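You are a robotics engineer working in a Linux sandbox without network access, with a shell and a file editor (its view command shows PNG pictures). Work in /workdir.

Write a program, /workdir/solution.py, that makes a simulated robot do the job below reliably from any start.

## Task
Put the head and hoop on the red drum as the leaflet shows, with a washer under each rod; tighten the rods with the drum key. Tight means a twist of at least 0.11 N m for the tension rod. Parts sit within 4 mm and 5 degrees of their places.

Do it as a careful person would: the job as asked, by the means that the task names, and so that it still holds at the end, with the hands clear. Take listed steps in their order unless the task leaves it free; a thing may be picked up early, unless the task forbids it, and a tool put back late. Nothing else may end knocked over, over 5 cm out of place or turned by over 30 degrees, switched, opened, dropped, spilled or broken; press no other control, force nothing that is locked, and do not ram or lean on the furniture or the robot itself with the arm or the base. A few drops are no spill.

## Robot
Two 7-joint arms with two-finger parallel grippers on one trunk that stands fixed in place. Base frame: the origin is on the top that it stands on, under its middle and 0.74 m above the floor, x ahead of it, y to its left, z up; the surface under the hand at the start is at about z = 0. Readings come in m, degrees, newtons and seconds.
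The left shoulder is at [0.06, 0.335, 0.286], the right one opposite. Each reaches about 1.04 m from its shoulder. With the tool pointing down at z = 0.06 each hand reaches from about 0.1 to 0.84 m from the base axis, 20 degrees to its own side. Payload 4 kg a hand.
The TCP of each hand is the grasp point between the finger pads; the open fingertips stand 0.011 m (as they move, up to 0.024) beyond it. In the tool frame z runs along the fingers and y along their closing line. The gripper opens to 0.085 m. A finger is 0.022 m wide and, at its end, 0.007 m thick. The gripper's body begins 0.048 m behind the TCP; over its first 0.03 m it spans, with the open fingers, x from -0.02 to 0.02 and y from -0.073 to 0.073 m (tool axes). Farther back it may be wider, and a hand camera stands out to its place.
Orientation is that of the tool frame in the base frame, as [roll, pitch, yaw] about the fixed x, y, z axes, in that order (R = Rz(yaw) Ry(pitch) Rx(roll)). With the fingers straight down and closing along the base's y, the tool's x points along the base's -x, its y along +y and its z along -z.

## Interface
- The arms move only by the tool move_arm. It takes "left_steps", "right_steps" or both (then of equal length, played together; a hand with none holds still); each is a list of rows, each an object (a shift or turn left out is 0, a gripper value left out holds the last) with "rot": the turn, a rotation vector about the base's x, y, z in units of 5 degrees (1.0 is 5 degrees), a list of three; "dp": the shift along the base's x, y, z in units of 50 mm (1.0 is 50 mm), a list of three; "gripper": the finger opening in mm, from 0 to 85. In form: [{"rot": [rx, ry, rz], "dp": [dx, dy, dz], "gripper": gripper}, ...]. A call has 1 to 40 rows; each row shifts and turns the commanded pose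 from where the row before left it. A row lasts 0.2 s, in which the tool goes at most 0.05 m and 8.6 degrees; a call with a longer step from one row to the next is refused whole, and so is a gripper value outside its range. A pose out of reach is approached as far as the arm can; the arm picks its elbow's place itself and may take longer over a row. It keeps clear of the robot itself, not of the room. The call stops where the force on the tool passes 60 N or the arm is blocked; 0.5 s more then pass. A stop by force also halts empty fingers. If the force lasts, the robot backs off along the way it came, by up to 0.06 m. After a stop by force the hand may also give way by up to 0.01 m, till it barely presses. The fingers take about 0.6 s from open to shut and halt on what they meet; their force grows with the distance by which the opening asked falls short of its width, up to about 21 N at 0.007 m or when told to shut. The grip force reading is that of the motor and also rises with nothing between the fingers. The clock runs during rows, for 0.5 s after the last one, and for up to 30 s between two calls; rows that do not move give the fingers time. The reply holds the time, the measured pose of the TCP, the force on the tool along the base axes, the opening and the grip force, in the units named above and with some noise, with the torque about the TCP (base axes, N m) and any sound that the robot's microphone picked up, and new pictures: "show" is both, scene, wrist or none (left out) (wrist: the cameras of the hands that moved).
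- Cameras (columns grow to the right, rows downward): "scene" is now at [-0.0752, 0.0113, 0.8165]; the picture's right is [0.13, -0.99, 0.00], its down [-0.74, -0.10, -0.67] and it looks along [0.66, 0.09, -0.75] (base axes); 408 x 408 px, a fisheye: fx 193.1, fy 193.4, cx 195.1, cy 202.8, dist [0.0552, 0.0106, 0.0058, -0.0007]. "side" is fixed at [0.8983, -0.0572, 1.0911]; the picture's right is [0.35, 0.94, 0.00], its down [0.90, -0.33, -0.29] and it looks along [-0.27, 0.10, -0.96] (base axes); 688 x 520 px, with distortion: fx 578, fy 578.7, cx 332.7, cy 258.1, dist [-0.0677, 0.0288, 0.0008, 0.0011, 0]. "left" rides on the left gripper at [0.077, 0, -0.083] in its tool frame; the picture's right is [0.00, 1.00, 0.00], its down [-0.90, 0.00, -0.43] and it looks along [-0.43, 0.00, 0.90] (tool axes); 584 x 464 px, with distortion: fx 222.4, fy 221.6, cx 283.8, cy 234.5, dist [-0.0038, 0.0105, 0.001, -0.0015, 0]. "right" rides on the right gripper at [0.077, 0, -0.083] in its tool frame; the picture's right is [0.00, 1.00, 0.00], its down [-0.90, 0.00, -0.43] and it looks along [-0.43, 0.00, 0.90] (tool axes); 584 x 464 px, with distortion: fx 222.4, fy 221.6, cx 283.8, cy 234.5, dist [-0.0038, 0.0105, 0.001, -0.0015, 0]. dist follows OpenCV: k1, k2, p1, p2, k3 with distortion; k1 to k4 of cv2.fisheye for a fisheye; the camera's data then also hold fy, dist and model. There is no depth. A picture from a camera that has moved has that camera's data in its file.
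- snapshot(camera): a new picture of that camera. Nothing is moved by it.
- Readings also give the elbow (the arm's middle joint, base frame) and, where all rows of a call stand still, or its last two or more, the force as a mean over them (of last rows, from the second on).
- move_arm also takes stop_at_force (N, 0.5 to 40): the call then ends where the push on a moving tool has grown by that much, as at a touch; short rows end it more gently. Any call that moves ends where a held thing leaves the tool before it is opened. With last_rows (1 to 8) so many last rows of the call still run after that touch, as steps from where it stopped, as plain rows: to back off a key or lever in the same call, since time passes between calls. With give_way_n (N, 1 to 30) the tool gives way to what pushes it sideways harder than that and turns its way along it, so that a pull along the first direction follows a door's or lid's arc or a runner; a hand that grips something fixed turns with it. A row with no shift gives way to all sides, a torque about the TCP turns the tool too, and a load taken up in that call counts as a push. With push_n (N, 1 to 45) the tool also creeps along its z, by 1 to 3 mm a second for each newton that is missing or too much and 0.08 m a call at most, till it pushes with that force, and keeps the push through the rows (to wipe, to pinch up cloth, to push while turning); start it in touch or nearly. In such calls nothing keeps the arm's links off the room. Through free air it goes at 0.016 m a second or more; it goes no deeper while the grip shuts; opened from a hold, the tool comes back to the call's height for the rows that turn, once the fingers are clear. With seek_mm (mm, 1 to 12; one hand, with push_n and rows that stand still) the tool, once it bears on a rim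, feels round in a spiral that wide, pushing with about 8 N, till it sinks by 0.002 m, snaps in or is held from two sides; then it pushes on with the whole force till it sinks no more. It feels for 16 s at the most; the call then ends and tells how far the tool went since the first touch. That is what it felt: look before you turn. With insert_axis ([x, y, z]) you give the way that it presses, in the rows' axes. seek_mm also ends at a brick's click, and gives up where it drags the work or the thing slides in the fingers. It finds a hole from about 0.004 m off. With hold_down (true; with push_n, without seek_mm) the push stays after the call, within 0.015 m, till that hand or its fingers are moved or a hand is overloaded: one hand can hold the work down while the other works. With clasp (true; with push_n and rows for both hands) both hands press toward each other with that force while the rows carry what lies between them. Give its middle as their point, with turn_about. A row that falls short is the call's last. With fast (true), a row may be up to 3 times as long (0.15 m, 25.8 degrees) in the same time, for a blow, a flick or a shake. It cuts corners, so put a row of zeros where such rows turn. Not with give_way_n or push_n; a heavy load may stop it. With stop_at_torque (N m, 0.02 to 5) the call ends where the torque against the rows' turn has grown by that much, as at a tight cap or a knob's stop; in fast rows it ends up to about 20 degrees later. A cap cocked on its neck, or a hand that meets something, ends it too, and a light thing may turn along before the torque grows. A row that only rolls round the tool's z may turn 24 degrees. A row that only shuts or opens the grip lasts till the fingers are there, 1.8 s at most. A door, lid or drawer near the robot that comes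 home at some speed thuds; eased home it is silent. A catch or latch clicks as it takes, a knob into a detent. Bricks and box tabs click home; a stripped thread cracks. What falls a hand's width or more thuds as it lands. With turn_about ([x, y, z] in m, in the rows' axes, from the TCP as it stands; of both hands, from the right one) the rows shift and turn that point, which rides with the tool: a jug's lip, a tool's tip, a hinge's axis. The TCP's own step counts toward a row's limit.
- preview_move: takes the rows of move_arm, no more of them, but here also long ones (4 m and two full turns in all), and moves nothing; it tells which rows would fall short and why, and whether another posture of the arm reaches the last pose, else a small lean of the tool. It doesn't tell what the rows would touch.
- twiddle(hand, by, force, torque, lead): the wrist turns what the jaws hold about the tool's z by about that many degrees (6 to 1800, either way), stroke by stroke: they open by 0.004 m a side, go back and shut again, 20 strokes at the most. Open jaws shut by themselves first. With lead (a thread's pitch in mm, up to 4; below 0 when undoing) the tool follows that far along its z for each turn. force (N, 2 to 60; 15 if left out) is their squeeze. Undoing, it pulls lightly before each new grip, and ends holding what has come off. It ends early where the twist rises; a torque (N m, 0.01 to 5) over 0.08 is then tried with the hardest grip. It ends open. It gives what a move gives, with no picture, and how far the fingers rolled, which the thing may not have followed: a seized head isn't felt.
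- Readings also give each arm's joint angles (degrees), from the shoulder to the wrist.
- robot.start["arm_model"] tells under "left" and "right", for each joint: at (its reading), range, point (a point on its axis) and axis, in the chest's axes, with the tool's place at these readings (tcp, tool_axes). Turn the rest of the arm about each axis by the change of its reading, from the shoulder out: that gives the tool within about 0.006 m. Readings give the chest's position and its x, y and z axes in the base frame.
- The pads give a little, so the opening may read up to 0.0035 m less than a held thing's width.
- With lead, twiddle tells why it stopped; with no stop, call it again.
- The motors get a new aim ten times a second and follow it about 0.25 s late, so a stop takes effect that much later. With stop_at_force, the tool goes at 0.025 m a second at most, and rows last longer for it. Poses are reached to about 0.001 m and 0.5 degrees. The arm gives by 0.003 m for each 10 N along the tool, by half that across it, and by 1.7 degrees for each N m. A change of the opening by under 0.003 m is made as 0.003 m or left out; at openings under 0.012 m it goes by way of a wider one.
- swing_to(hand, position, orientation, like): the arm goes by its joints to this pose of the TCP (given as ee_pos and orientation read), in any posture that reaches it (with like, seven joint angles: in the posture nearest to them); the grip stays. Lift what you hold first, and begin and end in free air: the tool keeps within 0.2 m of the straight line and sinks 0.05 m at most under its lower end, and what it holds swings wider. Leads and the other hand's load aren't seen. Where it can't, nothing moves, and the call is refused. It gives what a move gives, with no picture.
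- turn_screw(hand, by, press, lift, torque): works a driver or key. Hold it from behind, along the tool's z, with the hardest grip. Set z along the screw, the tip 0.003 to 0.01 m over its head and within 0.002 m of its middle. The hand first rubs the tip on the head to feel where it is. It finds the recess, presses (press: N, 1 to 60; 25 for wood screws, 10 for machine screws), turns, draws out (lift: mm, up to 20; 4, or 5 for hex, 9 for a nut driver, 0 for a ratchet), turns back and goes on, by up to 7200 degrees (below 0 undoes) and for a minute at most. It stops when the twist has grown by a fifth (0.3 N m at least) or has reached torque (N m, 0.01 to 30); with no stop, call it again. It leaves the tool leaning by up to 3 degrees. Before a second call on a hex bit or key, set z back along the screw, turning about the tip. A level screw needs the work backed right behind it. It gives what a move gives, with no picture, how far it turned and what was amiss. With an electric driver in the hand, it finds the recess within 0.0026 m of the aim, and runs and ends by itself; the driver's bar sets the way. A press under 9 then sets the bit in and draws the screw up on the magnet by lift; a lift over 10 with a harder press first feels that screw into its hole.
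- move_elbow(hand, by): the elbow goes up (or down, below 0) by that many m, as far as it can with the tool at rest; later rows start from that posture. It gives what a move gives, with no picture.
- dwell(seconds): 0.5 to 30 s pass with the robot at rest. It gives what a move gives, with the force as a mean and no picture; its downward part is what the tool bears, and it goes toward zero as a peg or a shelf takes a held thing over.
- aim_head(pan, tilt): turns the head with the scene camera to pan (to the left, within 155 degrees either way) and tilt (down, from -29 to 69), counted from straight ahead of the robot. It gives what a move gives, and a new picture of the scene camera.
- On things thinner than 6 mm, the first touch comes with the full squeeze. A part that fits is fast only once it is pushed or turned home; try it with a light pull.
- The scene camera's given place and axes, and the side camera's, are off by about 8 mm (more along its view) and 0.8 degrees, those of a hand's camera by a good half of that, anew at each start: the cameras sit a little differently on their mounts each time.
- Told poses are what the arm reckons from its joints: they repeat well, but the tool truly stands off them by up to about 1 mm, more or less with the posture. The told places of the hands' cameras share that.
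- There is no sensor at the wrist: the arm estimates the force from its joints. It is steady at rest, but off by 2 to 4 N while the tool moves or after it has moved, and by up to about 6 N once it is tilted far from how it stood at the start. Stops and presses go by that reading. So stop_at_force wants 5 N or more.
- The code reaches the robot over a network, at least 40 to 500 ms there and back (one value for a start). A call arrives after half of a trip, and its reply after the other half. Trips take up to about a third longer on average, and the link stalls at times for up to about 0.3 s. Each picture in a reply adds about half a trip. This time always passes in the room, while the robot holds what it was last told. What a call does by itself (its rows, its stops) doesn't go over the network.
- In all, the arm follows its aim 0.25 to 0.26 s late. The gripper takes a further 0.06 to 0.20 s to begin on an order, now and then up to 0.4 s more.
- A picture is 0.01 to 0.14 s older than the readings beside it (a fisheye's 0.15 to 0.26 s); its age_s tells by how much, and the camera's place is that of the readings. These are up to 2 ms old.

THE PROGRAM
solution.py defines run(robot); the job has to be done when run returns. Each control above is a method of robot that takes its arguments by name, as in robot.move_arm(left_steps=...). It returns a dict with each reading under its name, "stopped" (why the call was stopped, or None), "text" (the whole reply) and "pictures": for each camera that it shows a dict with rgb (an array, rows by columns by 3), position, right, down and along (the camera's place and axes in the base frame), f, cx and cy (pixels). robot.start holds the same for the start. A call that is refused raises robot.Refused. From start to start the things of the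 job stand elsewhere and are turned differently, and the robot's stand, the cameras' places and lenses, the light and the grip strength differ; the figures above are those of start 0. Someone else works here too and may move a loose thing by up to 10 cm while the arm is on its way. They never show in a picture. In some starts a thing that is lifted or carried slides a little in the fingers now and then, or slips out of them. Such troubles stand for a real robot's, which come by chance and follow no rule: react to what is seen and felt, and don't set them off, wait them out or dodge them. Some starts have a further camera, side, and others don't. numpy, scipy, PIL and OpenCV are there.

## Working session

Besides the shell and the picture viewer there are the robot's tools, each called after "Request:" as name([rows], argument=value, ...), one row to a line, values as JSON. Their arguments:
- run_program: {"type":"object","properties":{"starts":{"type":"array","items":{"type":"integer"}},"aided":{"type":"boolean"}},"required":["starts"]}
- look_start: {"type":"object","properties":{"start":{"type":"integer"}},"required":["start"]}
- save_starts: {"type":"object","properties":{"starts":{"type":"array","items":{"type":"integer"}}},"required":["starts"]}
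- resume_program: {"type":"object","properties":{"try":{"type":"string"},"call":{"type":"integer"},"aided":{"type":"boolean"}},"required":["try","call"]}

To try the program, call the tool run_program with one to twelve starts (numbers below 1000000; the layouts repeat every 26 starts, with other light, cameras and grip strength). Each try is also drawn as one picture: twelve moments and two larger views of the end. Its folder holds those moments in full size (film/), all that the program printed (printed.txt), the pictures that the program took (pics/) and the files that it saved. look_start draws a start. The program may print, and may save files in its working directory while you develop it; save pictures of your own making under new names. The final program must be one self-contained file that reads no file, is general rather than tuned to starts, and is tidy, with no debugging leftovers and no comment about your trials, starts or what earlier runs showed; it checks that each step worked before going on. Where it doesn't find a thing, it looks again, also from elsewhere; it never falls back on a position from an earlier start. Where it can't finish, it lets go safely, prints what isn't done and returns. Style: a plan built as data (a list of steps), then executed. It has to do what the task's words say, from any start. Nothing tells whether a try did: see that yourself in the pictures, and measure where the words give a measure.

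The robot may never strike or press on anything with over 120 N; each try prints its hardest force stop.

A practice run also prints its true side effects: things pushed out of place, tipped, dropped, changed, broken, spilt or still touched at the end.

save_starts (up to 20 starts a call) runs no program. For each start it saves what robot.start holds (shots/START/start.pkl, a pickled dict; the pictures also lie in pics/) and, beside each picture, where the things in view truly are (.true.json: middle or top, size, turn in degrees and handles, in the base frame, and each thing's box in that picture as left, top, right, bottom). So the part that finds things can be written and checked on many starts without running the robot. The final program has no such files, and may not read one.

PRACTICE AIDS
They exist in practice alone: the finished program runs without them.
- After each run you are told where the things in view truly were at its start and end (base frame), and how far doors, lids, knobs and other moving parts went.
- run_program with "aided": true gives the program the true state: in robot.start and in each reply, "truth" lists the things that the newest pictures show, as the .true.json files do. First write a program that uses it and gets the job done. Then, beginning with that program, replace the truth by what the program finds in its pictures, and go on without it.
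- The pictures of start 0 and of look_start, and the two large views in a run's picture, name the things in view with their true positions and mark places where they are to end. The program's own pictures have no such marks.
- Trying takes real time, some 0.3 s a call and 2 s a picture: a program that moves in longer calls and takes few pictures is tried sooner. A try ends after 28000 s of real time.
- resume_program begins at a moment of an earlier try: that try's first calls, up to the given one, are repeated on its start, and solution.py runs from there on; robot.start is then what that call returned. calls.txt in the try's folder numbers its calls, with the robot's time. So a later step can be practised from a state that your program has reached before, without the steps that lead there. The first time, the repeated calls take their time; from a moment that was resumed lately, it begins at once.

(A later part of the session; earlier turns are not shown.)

```bash
cd /workdir; cat src/i_lost.py
```

```text
# ---------------------------------------------------------------- a part that has slipped from the fingers

SHANK, SHAFT = 0.0057, 0.0024
TABLE_END = 0.06  # how far the table goes on behind the rack
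KNOWN_BY = {WASHER.name: 0.27, ROD.name: 0.45, KEY.name: 0.55}  # the least match of a loose part's outline
MEETING = np.array([0.50, 0.0, 0.26])  # where one hand passes a part to the other
ROOMY = 0.06  # how far from the skin's middle a part has room all round it
LEANS, MOST_LEAN = (0, 2, -2, 10, -10, 20, -20, 30, -30), 37


def whole_washer(eye):
    (radius, end), flip = WASHER_SLEEVE, np.array([1, -1, -1])
    if eye[2] > 0:
        sleeve = unhidden(post(eye, radius, end, 0.0)[28:], eye, (0, 0), [(WASHER_RADIUS, 0.0)])
        return np.vstack([post(eye, WASHER_RADIUS, 0.0, WASHER_TALL), arc(WASHER_BORE, WASHER_TALL, 14), sleeve])
    return np.vstack([post(eye * flip, WASHER_RADIUS, -WASHER_TALL, 0.0), post(eye * flip, radius, 0.0, -end)]) * np.tile(flip, 2)


def whole_key(eye):
    return np.vstack([key_shape(eye), post(eye, SHANK, 0.0, KEY_TALL - KEY_WING[2])[14:]])


def whole_rod(eye):
    radius, z = ROD_COLLAR
    return np.vstack([post(eye, SHAFT, 0.0, z - 0.003)[28:], arc(radius, z - 0.0018, 12), arc(radius, z, 12),
                      post(eye, 0.003, z, ROD_LONG)[14:]])


@dataclass
class Grip:
    """Fingers at a point (x, z) of a part, closing along one of its axes or at a slant, which turns the part."""
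    point: tuple
    line: int
    width: float
    slant: float = 0.0
    inset: float = 0.007  # how far toward their lower corner the pads take it when the tool leans

    @property
    def opening(self):
        return self.width + 0.014 + 2 * FINGER_HALF * np.tan(np.radians(abs(self.slant)))


class RoundGrip(Grip):
    """A grip on a part that is about as wide at every slant."""
    opening = 0.028


@dataclass
class Rest:
    """A way in which a loose part comes to rest."""
    shape: object
    tall: float
    tilt: tuple  # its turn from upright, a rotation vector
    middle: float  # the height of its middle
    tips: float  # the height at which fingertips pinch it
    grips: list  # the first is the surest
    steady: bool = True  # whether it can be taken for use as it lies
    yaws: range = range(0, 360, 10)  # the headings in which it looks different


TURNING_GRIP = RoundGrip((0, WASHER_TALL / 2), 0, WASHER.width, inset=0.003)
WASHER_GRIPS = [RoundGrip(TURNING_GRIP.point, line, WASHER.width, slant) for line in range(3) for slant in range(-30, 60, 15)]
RESTS = {
    WASHER.name: [Rest(whole_washer, WASHER_TALL, (tilt, 0, 0), middle, 0.0008, WASHER_GRIPS, yaws=range(0, 360, step))
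                  for tilt, middle, step in ((0, 0.007, 360), (41, 0.0077, 10), (90, 0.0071, 10), (180, 0.004, 360))],
    ROD.name: [Rest(whole_rod, ROD_LONG, (0, 0, 0), 0.030, ROD.grip, [Grip((0, 0), k, ROD.width) for k in (0, 1)],
                    yaws=range(0, 180, 10)),
               Rest(whole_rod, ROD_LONG, (87, 0, 0), 0.004, 0.0008,
                    [Grip((0, z), 0, 2 * SHAFT, slant) for z in (0.028, 0.036, 0.016) for slant in (0, 25, -25, 45, -45, 60, -60)]
                    + [Grip((0, 0.030), 2, ROD_LONG)]),
               Rest(whole_rod, ROD_LONG, (125, 0, 0), 0.019, 0.007,
                    [Grip((0, 0.040), 0, 2 * SHAFT, slant) for slant in (0, 25, -25)], False)],
    KEY.name: [Rest(whole_key, KEY_TALL, (0, 0, 0), 0.020, KEY.grip, [Grip((x, 0), 1, KEY.width) for x in (0.0, 0.018, -0.018)],
                    yaws=range(0, 180, 10)),
               Rest(whole_key, KEY_TALL, (99, 0, 0), 0.0073, 0.0015,
                    [Grip((0, 0.008), 0, 2 * SHANK), Grip((0, 0.035), 0, KEY_WING[0]), Grip((0, 0.020), 2, KEY_TALL),
                     *(Grip((x, 0.0325), 2, KEY_WING[2]) for x in (0.020, -0.020))]),
               Rest(whole_key, KEY_TALL, (0, 53, 0), 0.0165, 0.030,
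                    [Grip((-0.008, 0.0325), 1, KEY.width, slant) for slant in (0, 30, -30)], False)],
}


@dataclass
class Loose:
    """A part that rests on the table, on the rack or on the head's skin."""
    rest: Rest
    floor: float
    pose: Pose

    @property
    def middle(self):
        return self.pose.point(self.rest.tall / 2 * UP)

    def outline(self, view):
        outline = self.rest.shape((view.eye - self.pose.at) @ self.pose.axes)
        return np.hstack([self.pose.point(outline[:, :3]), outline[:, 3:] @ self.pose.axes.T])


class Backdrop(View):
    """What a view shows of a bare level surface."""

    def __init__(self, job, view, floor):
        super().__init__(view.picture, view.pose, view.opening, view.mount)
        if floor == SKIN:
            bare = self.covered(arc(SHELL_RADIUS, SKIN, centre=job.drum.at))
            bare *= self.covered(placed(arc(*HOOP_INNER_TOP), level(job.drum.at, HOOP_SEAT)))
        else:
            bodies = [np.vstack([arc(radius, z, 48, centre=foot) for z in (floor, top)])
                      for foot, radius, top in job.posts() if top > floor]
            bodies += [np.vstack([job.leaflet_face + shift for shift in 0.007 * heading(np.arange(45, 360, 90))])]
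            table = grid((job.rack.at[0] + TABLE_END - 0.3, self.eye[1]), 0.3, 0.05)
            rack = np.vstack([arc(2 * RACK_HALF, RACK_TOP, centre=job.slot(along)) for along in RACK_ENDS])
            bare = self.covered(rack if floor else table) * (1 - np.max([self.covered(body) for body in bodies], 0))
        self.floor, self.open_sight = floor, cv2.erode(self.open_sight * bare, np.ones((5, 5), np.uint8))

    def covered(self, points):
        hull = cv2.convexHull(self.project(points[:, :3]).astype(np.int32))
        return cv2.fillConvexPoly(np.zeros_like(self.open_sight), hull, 1.0)

    def explained(self, outline):
        """How much of the picture an outline accounts for; what it claims in vain counts against it."""
        _, apart = np.unique(np.round(self.project(outline[:, :3]) / 3), axis=0, return_index=True)
        return (self.edges(outline[apart]) - 0.25).sum()

    def match(self, loose):
        return self.edges(loose.outline(self)).mean()

    def specks(self):
        """The places below the camera that stand out the most, each with how much."""
        points, found = grid(self.eye, 0.16, 0.002, self.floor), []
        busy = self.standing_out(self.project(points).reshape(161, 161, 2)).ravel()
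        while len(found) < 3 and busy.max() > self.faintest:
            found.append((busy.max(), points[busy.argmax()]))
            busy[np.linalg.norm(points - found[-1][1], axis=1) < self.spacing] = 0
        return found


class Glints(Backdrop):
    """A surface on which bright metal stands out as fine detail."""
    faintest, spacing = 0.08, 0.045

    def __init__(self, job, view, floor):
        super().__init__(job, view, floor)
        plain = cv2.medianBlur(np.ascontiguousarray(view.picture["rgb"]), 11)
        fine = np.minimum(abs(cv2.GaussianBlur(np.log((self.rgb + 50) / (plain + 50.0)), (0, 0), 0.6).mean(2)), 0.11)
        fine = np.maximum(fine - 2 * np.median(fine) - 0.008, 0).astype(np.float32) * self.open_sight
        marks = [placed(RING, job.ring), *(arc(WASHER_BORE, RACK_TOP, 12, centre=job.slot(RACK_PITCH * k)) for k in range(8))]
        cv2.polylines(fine, [np.round(self.project(mark[:, :3])).astype(np.int32) for mark in marks], True, 0.0, 3)
        self.detail = 14 * cv2.GaussianBlur(fine, (0, 0), 1.4)

    def edges(self, outline, blur=0.7):
        return super().edges(outline, blur) + sample(self.detail, self.project(outline[..., :3]))

    def standing_out(self, pixels):
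        return cv2.GaussianBlur(sample(self.detail, pixels), (0, 0), 6.0)


class Blots(Backdrop):
    """A surface on which a dull grey washer stands out by differing in colour from all that is round it."""
    faintest, spacing = 0.25, 0.02

    def standing_out(self, pixels):
        without_holes = cv2.medianBlur(sample(self.picture["rgb"], pixels), 7 if self.floor == RACK_TOP else 5)
        tone = cv2.GaussianBlur(np.log(without_holes + 20.0), (0, 0), 0.8)
        tone = 3 * tone - 2 * tone.mean(2, keepdims=True)
        steps = np.round(6.5 * heading(np.arange(0, 360, 30))[:, :2]).astype(int)
        contrast = np.min([np.linalg.norm(tone - np.roll(tone, step, (0, 1)), axis=2) for step in steps], 0)
        return contrast * sample(self.open_sight, pixels)

    def match(self, loose):
        patch = self.project(grid(loose.middle, 0.02, 0.002, loose.middle[2])).reshape(21, 21, 2)
        return min(super().match(loose), self.standing_out(patch)[9:12, 9:12].max())


def fit_rest(views, rest, place):
    """The likeliest pose, in one way of resting, of a part at about a place."""
    def loose(values):
        axes = turn(values[2] * UP) @ turn(rest.tilt)
        return Loose(rest, place[2], pose_with(rest.tall / 2 * UP, place + level(values, rest.middle), axes))

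    def model(values, view):
        return loose(values).outline(view)

    def merit(values):
        return sum(view.explained(model(values, view)) for view in views)
    step = min(rest.tall / 8, 0.002)
    guesses = [np.r_[search(views, model((0, 0, yaw), views[0])[::2], grid((0, 0), 13 * step, step), 1.5)[0][:2], yaw]
               for yaw in rest.yaws]
    fits = [fit(views, model, guess, (0.001, 0.001, 2.0))[0] for guess in sorted(guesses, key=merit)[-4:]]
    return loose(max(fits, key=merit))


def identify(views, part, place):
    """A loose part at about a place; None if it is not there."""
    loose = max((fit_rest(views, rest, place) for rest in RESTS[part.name]),
                key=lambda loose: sum(view.explained(loose.outline(view)) for view in views))
    return loose if np.mean([view.match(loose) for view in views]) > KNOWN_BY[part.name] else None


def look_down(job, part, hand, eye, swing, floor):
    """A view straight down from `eye`, with the hand raised and turned as far as it needs for room."""
    def option(up, more):
        pose = viewpoint(eye + up * UP, bearing(eye - hand.shoulder) + swing + more)
        gap, spare = job.gaps(pose.point(gripper_points(WIDE_OPEN))).min(), hand.spare_reach(pose)
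        return min(gap, REACH - FOLDED - spare, 0.02) - 0.02 * up - 0.00002 * abs(more), pose
    _, pose = max((option(*choice) for choice in product(np.arange(0.0, 0.2, 0.02), (0, 90, -90, 180))), key=lambda option: option[0])
    return (Blots if part is WASHER else Glints)(job, job.alone(hand).look_from(pose, CRUISE, WIDE_OPEN), floor)


def likely_places(job, part):
    """The specks on the head's skin, on the table round the drum, on the rack and farther off, the plainest first."""
    over_rack = level(job.slot(min(np.mean(part.slots), 0.21)), 0.28) + 0.03 * heading(0)
    over_table = [level(job.drum.at, 0.30) + 0.16 * heading(a) for a in (-120, -60, 0, 60, 120)]
    over_table.insert(3, over_rack)
    farther = [level(job.slot(along), 0.30) - 0.04 * heading(0) for along in (-0.14, 0.45)]
    for eyes, floor, most in (([level(job.drum.at, 0.33)], SKIN, 2), (over_table, 0.0, 5), ([over_rack], RACK_TOP, 2), (farther, 0.0, 2)):
        specks = [speck for eye in eyes for speck in look_down(job, part, job.on_side(eye), eye, 0.0, floor).specks()]
        places = []
        for _, place in sorted(specks, key=lambda speck: -speck[0]):
            if all(norm(place - other) > 0.025 for other in places):
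                places.append(place)
        yield from places[:most]


def closer_looks(job, part, place):
    """Two views from sides that the drum does not block; which way up a washer is shows only slantwise, on the skin."""
    hand, floor = job.alone(job.on_side(place)), place[2]
    if part is WASHER and norm(level(place - job.drum.at)) < ROOMY + 0.01:
        sides = bearing(place - hand.shoulder) + np.array([60, -60])
        poses = [Pose(place + 0.04 * UP + 0.02 * heading(side), tool_axes(side)) for side in sides]
        return [Blots(job, hand.look_from(pose, 0.0 if k else CRUISE, WIDE_OPEN), floor) for k, pose in enumerate(poses)]
    free = bearing(place - job.drum.at) + 180 * (floor == SKIN)
    eyes = [level(place, 0.24 + floor / 2) + 0.045 * heading(free + a) for a in (65, -65)]
    return [look_down(job, part, hand, eye, swing, floor) for eye, swing in zip(eyes, (35, -35))]


def find_loose(job, part):
    for place in likely_places(job, part):
        loose = identify(closer_looks(job, part, place), part, place)
        if loose is not None:
            return loose
    raise Trouble(f"the {part.name} was not found")


class Pinch:
    """A loose part, picked up any way that the room round it allows; the first of the leans is the wanted one."""

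    def __init__(self, job, loose, hands, grips, leans):
        self.job, self.loose, self.lean = job, loose, leans[0]
        options = [self.option(*choice) for choice in product(hands, grips, (90, -90), leans)]
        ease, self.hand, self.grip, self.lean, tool = max(options, key=lambda option: option[0])
        if ease < -0.003:
            raise Trouble("there is no room to pick a loose part up")
        hand = job.alone(self.hand)
        hand.travel(tool.shifted(0.02 * UP), CRUISE, self.grip.opening)
        hand.settle(tool.shifted(0.008 * UP), fingertip(self.grip.width) * UP)
        hand.feel(hand.aim.shifted((tool.at[2] - hand.pose.at[2]) * UP))
        hand.grip(0.0)
        self.tool, job.pinch = hand.pose, self
        hand.rise(0.03)
        self.check()

    def option(self, hand, grip, swing, lean):
        """How easy a grip is, with the hand, the grip, the lean and the tool's pose."""
        job, loose, (x, z) = self.job, self.loose, grip.point
        side = bearing(loose.pose.axes[:, grip.line]) + grip.slant + swing
        low_corner = (-grip.inset * np.sign(lean * swing), 0.0, fingertip(grip.width))
        tool = pose_with(low_corner, loose.pose.point((x, 0.0, z)), tool_axes(side, lean, side - swing - 90))
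        tool = tool.shifted((loose.floor + loose.rest.tips - tool.point(gripper_points(grip.width))[:, 2].min()) * UP)
        hull = tool.point(gripper_points(grip.opening))
        inside_hoop = HOOP_INNER_TOP[0] - np.linalg.norm((hull - job.drum.at)[:, :2], axis=1)
        gap = np.maximum(job.gaps(hull), inside_hoop if loose.floor == SKIN else -1).min()
        ease = min(gap, hand.spare_reach(tool.shifted(0.03 * UP)), 0.006)
        bother = 0.00003 * (abs(lean - self.lean) + abs(grip.slant)) + 0.0001 * norm(tool.at - hand.shoulder)
        return ease - bother, hand, grip, lean, tool

    def holds(self):
        return self.hand.opening > 0.002

    def check(self):
        if not self.holds():
            raise Trouble("a loose part is not in the fingers")

    def carry(self, axes, foot, height):
        """Bring the part to a pose."""
        part = self.loose.pose
        goal = pose_with((part.at - self.tool.at) @ self.tool.axes, foot, axes @ part.axes.T @ self.tool.axes)
        self.job.alone(self.hand).travel(goal, height)
        self.check()

    def set_down(self, axes, middle):
        """Put the part down in the middle of the skin, with its own middle that high."""
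        hand, job = self.hand, self.job
        self.carry(axes, level(job.drum.at, SKIN + middle + 0.02) - axes[:, 2] * self.loose.rest.tall / 2, CRUISE)
        hand.feel(hand.aim.shifted(-0.0195 * UP))
        hand.grip(hand.opening + 0.014)
        job.pinch = None
        hand.rise(0.04)

    def lay_on_head(self):
        """Put the part on the skin as it lay; one that stood on edge is tipped, so that it falls flat."""
        rest = self.loose.rest
        tip = turn(-30 * self.hand.outward * bool(rest.tilt[1]) * heading(0))
        self.set_down(tip @ turn(-self.tool.side * UP) @ self.loose.pose.axes, rest.middle)

    def turn_up(self):
        """Put a washer down with the tool leaning the other way, which turns it toward upright."""
        tilt = self.loose.rest.tilt[0] - 2 * self.lean
        self.set_down(turn((90 - 90 * self.hand.outward) * UP) @ turn((tilt, 0, 0)), WASHER_RADIUS)

    def pass_to(self, taker, part):
        """Hold the part upright from the side, for the other hand to take from above."""
        giver, yaw = self.hand, 90 - 80 * self.hand.outward
        if abs(giver.opening - self.grip.width) > 0.0025:
            raise Trouble(f"the {part.name} sits askew in the fingers")
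        self.carry(turn(yaw * UP), MEETING, 0.3)
        foot = giver.pose.point((self.loose.pose.at - self.tool.at) @ self.tool.axes) + 0.0015 * UP
        taker.travel(part.pose(foot + 0.022 * UP, wrap(yaw, 180)), 0.3, part.opening)
        if seize(self.job, taker, part, foot, wrap(yaw, 180)) is not None:
            self.job.pinch = None
            giver.grip(0.03)
            giver.move(giver.aim.shifted(-0.06 * giver.aim.axes[:, 2]), 0.015)
            giver.park()
        return self.job.held


def retrieve(job, part, hand):
    """Find a part that is not at its place and get it into a hand, by way of the head's skin, where there is room."""
    for _ in range(6):
        loose = find_loose(job, part)
        rest, other = loose.rest, job.right if hand is job.left else job.left
        if norm(level(loose.middle - job.drum.at)) > ROOMY or not rest.steady:
            Pinch(job, loose, job.rig.hands, rest.grips, LEANS).lay_on_head()
        elif part is WASHER and rest.tilt[0]:
            Pinch(job, loose, job.rig.hands, [TURNING_GRIP], (min(rest.tilt[0] / 2, MOST_LEAN), 0)).turn_up()
        elif rest.tilt[0]:
            Pinch(job, loose, [other], rest.grips[:1], [0]).pass_to(hand, part)
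            break
        else:
            side = wrap(bearing(loose.pose.axes[:, 0]), 180)
            take(job, job.alone(hand), part, rest.shape, Spot(loose.pose.at, side), side)
            break
    if job.held is None:
        raise Trouble(f"the {part.name} could not be picked up")
    return job.held
```

```bash
cd /workdir; cat src/b_view.py; cat dx.py; cat dev/s21.py; cat dev/harness.py
```

```text
# ---------------------------------------------------------------- pictures

def sample(image, pixels):
    flat = pixels.reshape(-1, 2).astype(np.float32)
    padded = np.resize(flat, (-(-len(flat) // 512), 512, 2))
    values = cv2.remap(image, padded, None, cv2.INTER_LINEAR, borderMode=cv2.BORDER_REPLICATE)
    return values.reshape(-1, *image.shape[2:])[:len(flat)].reshape(pixels.shape[:-1] + image.shape[2:])


class View:
    """A hand camera's picture with the place it was taken from."""

    def __init__(self, picture, pose, opening, mount):
        self.picture, self.pose, self.opening = picture, pose, opening
        self.rgb = picture["rgb"].astype(np.float32)
        self.log = np.log(self.rgb + 15)
        told = np.array([picture["right"], picture["down"], picture["along"]], float).T
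        self.told = np.array(picture["position"], float), Rotation.from_matrix(told).as_matrix()
        self.tensors = {}
        self.remount(mount)
        self.open_sight = self.outside_gripper()

    def remount(self, mount):
        """Correct the told camera pose by a shift and a turn (rad) in the camera's axes."""
        self.mount, (place, axes) = mount, self.told
        self.eye = place + axes @ mount[:3]
        self.frame = axes @ Rotation.from_rotvec(mount[3:]).as_matrix()

    def project(self, points):
        c = (points - self.eye) @ self.frame
        depth = np.maximum(c[..., 2], 1e-3)
        x, y = np.clip(c[..., 0] / depth, -3, 3), np.clip(c[..., 1] / depth, -3, 3)
        k1, k2, p1, p2, k3 = self.picture["dist"]
        r2 = x * x + y * y
        flat = np.minimum(r2, 3.2)
        gain = 1 + flat * (k1 + flat * (k2 + flat * k3))
        u = x * gain + 2 * p1 * x * y + p2 * (r2 + 2 * x * x)
        v = y * gain + p1 * (r2 + 2 * y * y) + 2 * p2 * x * y
        p = self.picture
        return np.stack([p["f"] * u + p["cx"], p["fy"] * v + p["cy"]], -1)

    def outside_gripper(self):
        """Mask of the pixels that the hand's own gripper leaves free."""
        half, tip = self.opening / 2, fingertip(self.opening)
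        finger = [(0.0125, half - 0.001, tip + 0.001), (0.0125, half + 0.009, tip + 0.001),
                  (0.0135, half - 0.001, tip - 0.04), (0.0135, half + 0.014, tip - 0.03)]
        links = [(0.02, half, tip - 0.04), (0.015, half + 0.022, tip - 0.036), (0.012, half / 2 + 0.044, -0.03),
                 (0.012, half / 2 + 0.044, -0.065), (0.02, 0.011, -0.056), (0.02, 0.03, -0.07)]
        palm = [(0.019, 0.0, -0.05), (0.019, 0.03, -0.05), (0.035, 0.0, -0.078), (0.035, 0.03, -0.078)]
        mask = np.zeros(self.rgb.shape[:2], np.uint8)
        mask[4:-4, 4:-4] = 1
        for corners in (finger, links, palm):
            for side in (1, -1):
                body = np.array([(x * s, y * side, z) for x, y, z in corners for s in (1, -1)])
                pixels = self.project(self.pose.point(body)).astype(np.int32)
                cv2.fillConvexPoly(mask, cv2.convexHull(pixels), 0)
        return cv2.erode(mask, np.ones((3, 3), np.uint8)).astype(np.float32)

    def sees(self, points):
        return sample(self.open_sight, self.project(points)) > 0.99

    def trace(self, outline):
        """Pixels of an outline and its unit normals in the picture."""
        pixels = self.project(outline[..., :3])
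        along = self.project(outline[..., :3] + 2e-4 * outline[..., 3:]) - pixels
        along /= np.linalg.norm(along, axis=-1, keepdims=True) + 1e-12
        return pixels, np.stack([along[..., 1], -along[..., 0]], -1)

    def tensor(self, blur):
        """Colour structure tensor, scaled so that faint and strong edges count nearly alike."""
        if blur not in self.tensors:
            smooth = cv2.GaussianBlur(self.log, (0, 0), blur)
            gx, gy = (cv2.Scharr(smooth, -1, *d) * (blur + 0.7) / 32 for d in ((1, 0), (0, 1)))
            parts = np.dstack([(gx * gx).sum(2), (gx * gy).sum(2), (gy * gy).sum(2)])
            size = np.sqrt(parts[..., 0] + parts[..., 2])
            floor = 0.04 + 0.6 * cv2.dilate(size, np.ones((3, 3), np.uint8))
            self.tensors[blur] = parts / ((size + 1e-4) * floor)[..., None] * self.open_sight[..., None]
        return self.tensors[blur]

    def edges(self, outline, blur=0.7):
        """For each outline point, about 1 on an edge that runs its way, and 0 on average elsewhere."""
        pixels, n = self.trace(outline)
        t = sample(self.tensor(blur), pixels)
        across = t[..., 0] * n[..., 0] ** 2 + 2 * t[..., 1] * n[..., 0] * n[..., 1] + t[..., 2] * n[..., 1] ** 2
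        whole = t[..., 0] + t[..., 2]
        return across * (across / (whole + 1e-6)) ** 2 - 0.31 * whole

    def colours(self, points):
        return sample(self.rgb, self.project(points))

    def dark_line(self, outline, reach, width):
        """Where a dark line of this width crosses the outline's normals, within `reach` pixels."""
        pixels, normals = self.trace(outline)
        depth = np.median((outline[:, :3] - self.eye) @ self.frame[:, 2])
        blur = np.clip(2.0 * self.picture["f"] * width / depth, 3.5, 10.0)
        steps = np.arange(-reach - 6, reach + 6.01, 0.25)
        across = sample(self.log.mean(2), pixels[:, None] + normals[:, None] * steps[:, None])
        ridge = gaussian_filter1d(across, blur, axis=1, order=2, mode="nearest") * blur ** 2
        rows, best = np.arange(len(ridge)), ridge[:, 26:-26].argmax(1) + 26
        a, b, c = (ridge[rows, best + k] for k in (-1, 0, 1))
        offset = steps[best] + 0.125 * (a - c) / np.minimum(a - 2 * b + c, -1e-9)
        good = self.sees(outline[:, :3]) & (abs(offset) < reach - 0.6) & (b > 0.01)
        return pixels + normals * offset[:, None], normals, good


def agreement(views, outline_in, blur=0.7):
    """Mean edge response of `outline_in(view)` over the points that the views see."""
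    total, count = 0.0, 0
    for view in views:
        outline = outline_in(view)
        total += view.edges(outline, blur).sum()
        count += view.sees(outline[:, :3]).sum()
    return total / max(count, 1)


def fit(views, model, guess, steps, blurs=(1.5, 0.7)):
    """Move `guess` so that the outlines `model(values, view)` lie on edges; also give the match."""
    values, steps = np.array(guess, float), np.array(steps, float)
    for blur in blurs:
        def cost(change):
            moved = values + change * steps
            return -sum(view.edges(model(moved, view), blur).sum() for view in views)
        simplex = np.vstack([np.zeros(len(values)), np.eye(len(values)) * blur])
        found = minimize(cost, simplex[0], method="Nelder-Mead",
                         options={"initial_simplex": simplex, "xatol": 0.03, "fatol": 0.02, "maxfev": 500})
        values = values + found.x * steps
    return values, agreement(views, lambda view: model(values, view))


def grid(centre, reach, step, z=0.0):
    """Level grid of points within `reach` (one value, or one each for x and y) of a centre."""
    rx, ry = np.broadcast_to(reach, 2)
    xs, ys = (np.arange(-round(r / step), round(r / step) + 1) * step for r in (rx, ry))
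    return level(centre, z) + np.stack(np.meshgrid(xs, ys, [0.0], indexing="ij"), -1).reshape(-1, 3)


def search(views, outline, origins, blur, count=1):
    """The origins, well apart and best first, at which an outline meets the most edges."""
    shifts = np.hstack([origins, np.zeros_like(origins)])
    scores = np.concatenate([sum(view.edges(outline + part[:, None], blur).sum(1) for view in views)
                             for part in np.array_split(shifts, -(-len(shifts) // 500))])
    best = []
    for _ in range(count):
        best.append(origins[scores.argmax()])
        scores[np.linalg.norm(origins - best[-1], axis=1) < 0.012] = -np.inf
    return best


def unhidden(outline, eye, centre, discs):
    """The outline without the points that level discs (radius, z) around `centre` hide from an eye."""
    points, keep = outline[:, :3], np.ones(len(outline), bool)
    for radius, z in discs:
        crossing = points + (eye - points) * ((z - points[:, 2]) / (eye[2] - points[:, 2]))[:, None]
        keep &= (points[:, 2] > z - 0.0005) | (np.linalg.norm(crossing[:, :2] - centre[:2], axis=1) > radius)
    return outline[keep]
from dw import *
def skin_items(runs):
    for run in runs:
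        L=load(run); job=mkjob(run,'06')
        for i,l in enumerate(L):
            if 'ident' in l and l['ident'][3] and abs(l['ident'][1][2]-SKIN)<1e-3 and l['at'][2]<0.15:
                yield run,i,job,l['ident'][1],l['ident'][3][0],[Blots(job,mkview(x),SKIN) for x in L[i-1:i+1]]
_SLIP=[None]; _JOB=[None]
def _T(cam,names=('tension rod','drum key','sleeved washer')):
    return [t for t in (_ROBOT[0].snapshot(camera=cam).get('truth') or []) if t['name'] in names]
def _s(T): return [(t['name'][-3:],t['centre'],t['yaw'],t['tilt']) for t in T]
_travel0=Hand.travel
def _travel(self,goal,height=0.0,opening=None,then=()):
    job=_JOB[0]
    if _SLIP[0] and job.held is not None and job.held.hand is self and job.pinch is None and norm(level(goal.at-self.aim.at))>0.03:
        u,h=_SLIP[0]; _SLIP[0]=None; g=job.held
        way=self.route(goal,height); n=int(u*(len(way)-1)); way=way[:n+4]+[way[:n+4][-1]]*3
        poses=[self.aim]+way; rows=[row(q.at-p.at,rotvec(q.axes@p.axes.T)) for p,q in zip(poses,poses[1:])]
        rows[max(n-1,0)]['gripper']=g.part.width*1000+7; self.aim=way[-1]; job.rig.call('move_arm',**{self.name+'_steps':rows[:40]})
        dbg('DROP',n,'near',mm(way[min(n,len(way)-1)].at))
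        self.grip(0.0); raise Trouble('forced slip')
    return _travel0(self,goal,height,opening,then)
Hand.travel=_travel
def identify(views,part,place):
    fs=[fit_rest(views,rest,place) for rest in RESTS[part.name]]; ex=[sum(v.explained(l.outline(v)) for v in views) for l in fs]
    lo=fs[int(np.argmax(ex))]; m=np.mean([v.match(lo) for v in views])
    T=[t for t in (_TRUTH[0] or []) if t['name'].endswith(part.name) and norm(np.array(t['centre'])-place)<0.04]
    dbg('IDENT',mm(place),f'{m:.2f}',lo.rest.tilt,mm(lo.middle),f'h{bearing(lo.pose.axes[:,0]):.0f}',np.round(ex,0).tolist(),'true',_s(T),f'view {len(_VIEWS)-1}')
    _VIEWS[-1]['ident']=(part.name,place,m,T)
    return lo if m>KNOWN_BY[part.name] else None
_pinch0=Pinch.__init__
def _pinch(self,job,loose,hands,grips,leans):
    try: _pinch0(self,job,loose,hands,grips,leans)
    finally: dbg('PINCH',self.hand.name,f'line {self.grip.line} slant {self.grip.slant} lean {self.lean} side {self.hand.pose.side:.0f} w{self.hand.opening*1e3:.1f}')
Pinch.__init__=_pinch
class _Gone(Exception): pass
_retr0=retrieve
def retrieve(job,part,hand):
    T={tuple(t['centre']):t for c in ('scene','left','right') for t in _T(c,('sleeved washer',))}
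    dbg('RETRIEVE',part.name,hand.name,f'real {_time.time()-_T0:.0f}',_s([t for t in T.values() if abs(t['centre'][2]-0.097)>0.0015 and not (abs(t['centre'][2]-0.033)<0.0015 and t['yaw']==90)]))
    if any(t['centre'][2]<-0.1 for t in T.values()) or not T: raise _Gone()
    tag=_TAG[0]; _TAG[0]='retrieve'
    try: g=_retr0(job,part,hand)
    finally: _TAG[0]=tag
    dbg('GOT',part.name,'foot',mm(g.foot),f'w{g.hand.opening*1e3:.1f}',_s([t for t in _T(g.hand.name) if norm(np.array(t['centre'])-g.foot)<0.04]),f'real {_time.time()-_T0:.0f}'); return g
TRIES=3
def _drops(job,first=0):
    rng=np.random.default_rng(int(job.drum.yaw*100)%1000+_SEED)
    us=rng.random(4)*np.array([0.9,0.5,0.9,0.7])
    for k in range(first,4):
        dbg('STEP',7+k,f'washer {k}',f'real {_time.time()-_T0:.0f} robot {job.rig.readings["time"]}'); _SLIP[0]=(us[k],0)
        try:
            if not attempt(job,f'washer {k}',put_washer,k): dbg('GAVEUP'); give_up(job,[]); return
        except _Gone: dbg('GONE'); return
        dbg('DONE',_s([t for t in _T('scene',('sleeved washer',)) if norm(np.array(t['centre'])-job.lug(k,0.097))<0.03])); _dump(job,7+k)
_SEED=1
def run(robot):
    _MOST[0]=900; _LONGEST[0]=1500
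    robot=_ROBOT[0]=_Proxy(robot); job=_JOB[0]=Job(robot)
    try:
        for i,(name,f,*a) in enumerate(PLAN[:7]):
            _TAG[0]=f.__name__; dbg('STEP',i,name,f'real {_time.time()-_T0:.0f} robot {job.rig.readings["time"]}')
            if not attempt(job,name,f,*a): dbg('GAVEUP',name); _save(); return
        _dump(job,6); del _VIEWS[:]; _drops(job)
    except Exception: dbg('FAIL',_tb.format_exc())
    _save()


# ================= development harness (never part of the final program)
import pickle as _pk, os as _os, time as _time, traceback as _tb, builtins as _bi
_MADE=[0]; _MOST=[1100]; _LONGEST=[4200]; _T0=_time.time()
_OUT=open('out.txt','w'); _VIEWS=[]; _TAG=['']; _N=[0]; _W=[110]; _ROBOT=[None]; _TRUTH=[None]
def dbg(*a):
    _OUT.write(' '.join(str(x) for x in a)+'\n'); _OUT.flush()
def print(*a): dbg('PRINT',*a); _bi.print(*a)
mm=lambda x:np.round(np.array(x)*1000,1).tolist()
class _Proxy:
    def __init__(s,r): s._r=r; s.start=r.start; s.Refused=r.Refused
    def __getattr__(s,n):
        f=getattr(s._r,n)
        def g(**k):
            _N[0]+=1; _MADE[0]+=1
            if _MADE[0]>_MOST[0] or _time.time()-_T0>_LONGEST[0]: raise RuntimeError('harness limit')
            r=f(**k)
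            if r.get('truth') is not None: _TRUTH[0]=r['truth']
            if n!='snapshot':
                hs=[h for h in('left','right') if h+'_steps' in k or k.get('hand')==h or n=='dwell']
                ex=[l for l in r['text'].split('\n') if not l.startswith(('time','left_','right_','chest','head pan','left joints','right joints'))]
                dbg(f"  #{_N[0]} t={r['time']} {n if n!='move_arm' else len(k.get('left_steps') or k.get('right_steps'))}",*[f"{h[0]} {mm(r[h+'_ee_pos'])} {r[h+'_orientation']} F{r[h+'_contact_force']} Tz{r[h+'_ft_torque'][2]} w{r[h+'_grip_width']*1000:.1f} q7={r[h+'_joint angles'][6]}" for h in hs],('>> '+' | '.join(e[:_W[0]] for e in ex)) if ex else '')
            return r
        return g
_look0=Hand.look
def _look(self):
    v=_look0(self)
    _VIEWS.append(dict(tag=_TAG[0],n=_N[0],cam=self.name,pic=v.picture,at=v.pose.at,axes=v.pose.axes,opening=v.opening,mount=self.mount.copy(),truth=_TRUTH[0]))
    dbg(f'  #{_N[0]} view {len(_VIEWS)-1} {self.name}')
    return v
Hand.look=_look
def _save():
    for k in range(0,len(_VIEWS),40): _pk.dump(_VIEWS[k:k+40],open(f'log{k//40}.pkl','wb'))
def true(name): return [t for t in (_TRUTH[0] or []) if t['name']==name]
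def _tr(names=('drum shell','drum head','drum hoop')):
    T=_ROBOT[0].snapshot(camera='scene').get('truth') or []
    dbg('   TRUE',*[f"{t['name'][5:]} {t['centre']} y{t['yaw']} t{t['tilt']};" for t in T if t['name'] in names])
def _trace(name):
    f=globals()[name]
    def g(*a,**k):
        r=f(*a,**k); dbg('   =',name,_fmt(r)); return r
    globals()[name]=g
def _fmt(r):
    if isinstance(r,Spot): return f'Spot({mm(r.at)},{r.yaw:.2f},{np.round(r.tilt,2).tolist()})'
    if isinstance(r,tuple): return '('+', '.join(_fmt(x) for x in r)+')'
    if isinstance(r,np.ndarray): return str(mm(r))
    if isinstance(r,float): return f'{r:.4g}'
    return str(r)
for _n in ('find_ring','find_shell','find_turn','refit_hoop','find_hoop','find_leaflet','find_rack','solve_mount','choose_clasp','with_ears','resting_hoop'): _trace(_n)
def _dump(job,index):
    rig=job.rig; robot=rig.robot; rig.robot=None; rd=rig.readings; rig.readings={k:v for k,v in rd.items() if k!='pictures'}
    import copyreg
    try: _pk.dump(_flat(job),open(f'state_{index:02d}_{_N[0]}.pkl','wb'))
    finally: rig.robot=robot; rig.readings=rd
def _flat(o):
    if isinstance(o,Hand): return ('Hand',o.name)
    if isinstance(o,Job): return dict(job={k:_flat(v) for k,v in vars(o).items() if k not in('rig','left','right')},hands={h.name:{k:_flat(v) for k,v in vars(h).items() if k!='rig'} for h in o.rig.hands})
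    if hasattr(o,'__dataclass_fields__'): return ('DC',type(o).__name__,{k:_flat(v) for k,v in vars(o).items()})
    if isinstance(o,list): return [_flat(x) for x in o]
    if isinstance(o,dict): return {k:_flat(v) for k,v in o.items()}
    return o
def _unflat(o,job):
    if isinstance(o,tuple) and o and isinstance(o[0],str) and o[0]=='Hand': return getattr(job,o[1])
    if isinstance(o,tuple) and o and isinstance(o[0],str) and o[0]=='DC': return globals()[o[1]](**{k:_unflat(v,job) for k,v in o[2].items()})
    if isinstance(o,list): return [_unflat(x,job) for x in o]
    if isinstance(o,dict): return {k:_unflat(v,job) for k,v in o.items()}
    return o
def _restore(robot,path):
    import glob as _g
    path=_g.glob(path)[0]; st=_pk.load(open(path,'rb')); _N[0]=int(path[:-4].split('_')[-1])
    s0=_pk.load(open('/workdir/shots/0/start.pkl','rb')); robot.start=dict(robot.start); robot.start.setdefault('arm_model',s0['arm_model'])
    job=Job(robot)
    for k,v in st['job'].items(): setattr(job,k,_unflat(v,job))
    for h in job.rig.hands:
        for k,v in st['hands'][h.name].items(): setattr(h,k,_unflat(v,job))
    return job
_locate0=locate
def locate(views,shape,guess,reach=0.005,least=0.25):
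    r=_locate0(views,shape,guess,reach,-9)
    m=agreement(views,lambda v:r.put(shape(turn(-r.yaw*UP)@(v.eye-r.at))))
    d=r.at-guess.at
    dbg(f'   = {shape.__name__} {mm(r.at)} d(rad,tan)={mm([d@heading(guess.yaw),d@heading(guess.yaw+90)])} match {m:.2f} view {len(_VIEWS)-1}')
    _VIEWS[-1].setdefault('fits',[]).append((shape.__name__,guess.at,guess.yaw,r.at,m))
    return r if m>least else None
def _small():
    T=_ROBOT[0].snapshot(camera='scene').get('truth') or []
    dbg('   TRUE',*[f"{t['name'].split()[-1]} {t['centre']} y{t['yaw']} t{t['tilt']};" for t in T if t['name'].startswith(('drum','sleeved','tension')) and not (abs(t['centre'][0]-.694)<.002 or abs(t['centre'][0]-.644)<.002 and t['centre'][2]<.06)])
_flat0=_flat; _unflat0=_unflat
def _flat(o):
    if isinstance(o,Grasp): return ('Grasp',o.hand.name,o.part.name,o.tip)
    return _flat0(o)
def _unflat(o,job):
    if isinstance(o,tuple) and o and isinstance(o[0],str) and o[0]=='Grasp':
        h=getattr(job,o[1]); g=Grasp(h,globals()[o[2].upper()],h.pose.at); g.tip=o[3]; return g
    return _unflat0(o,job)
```

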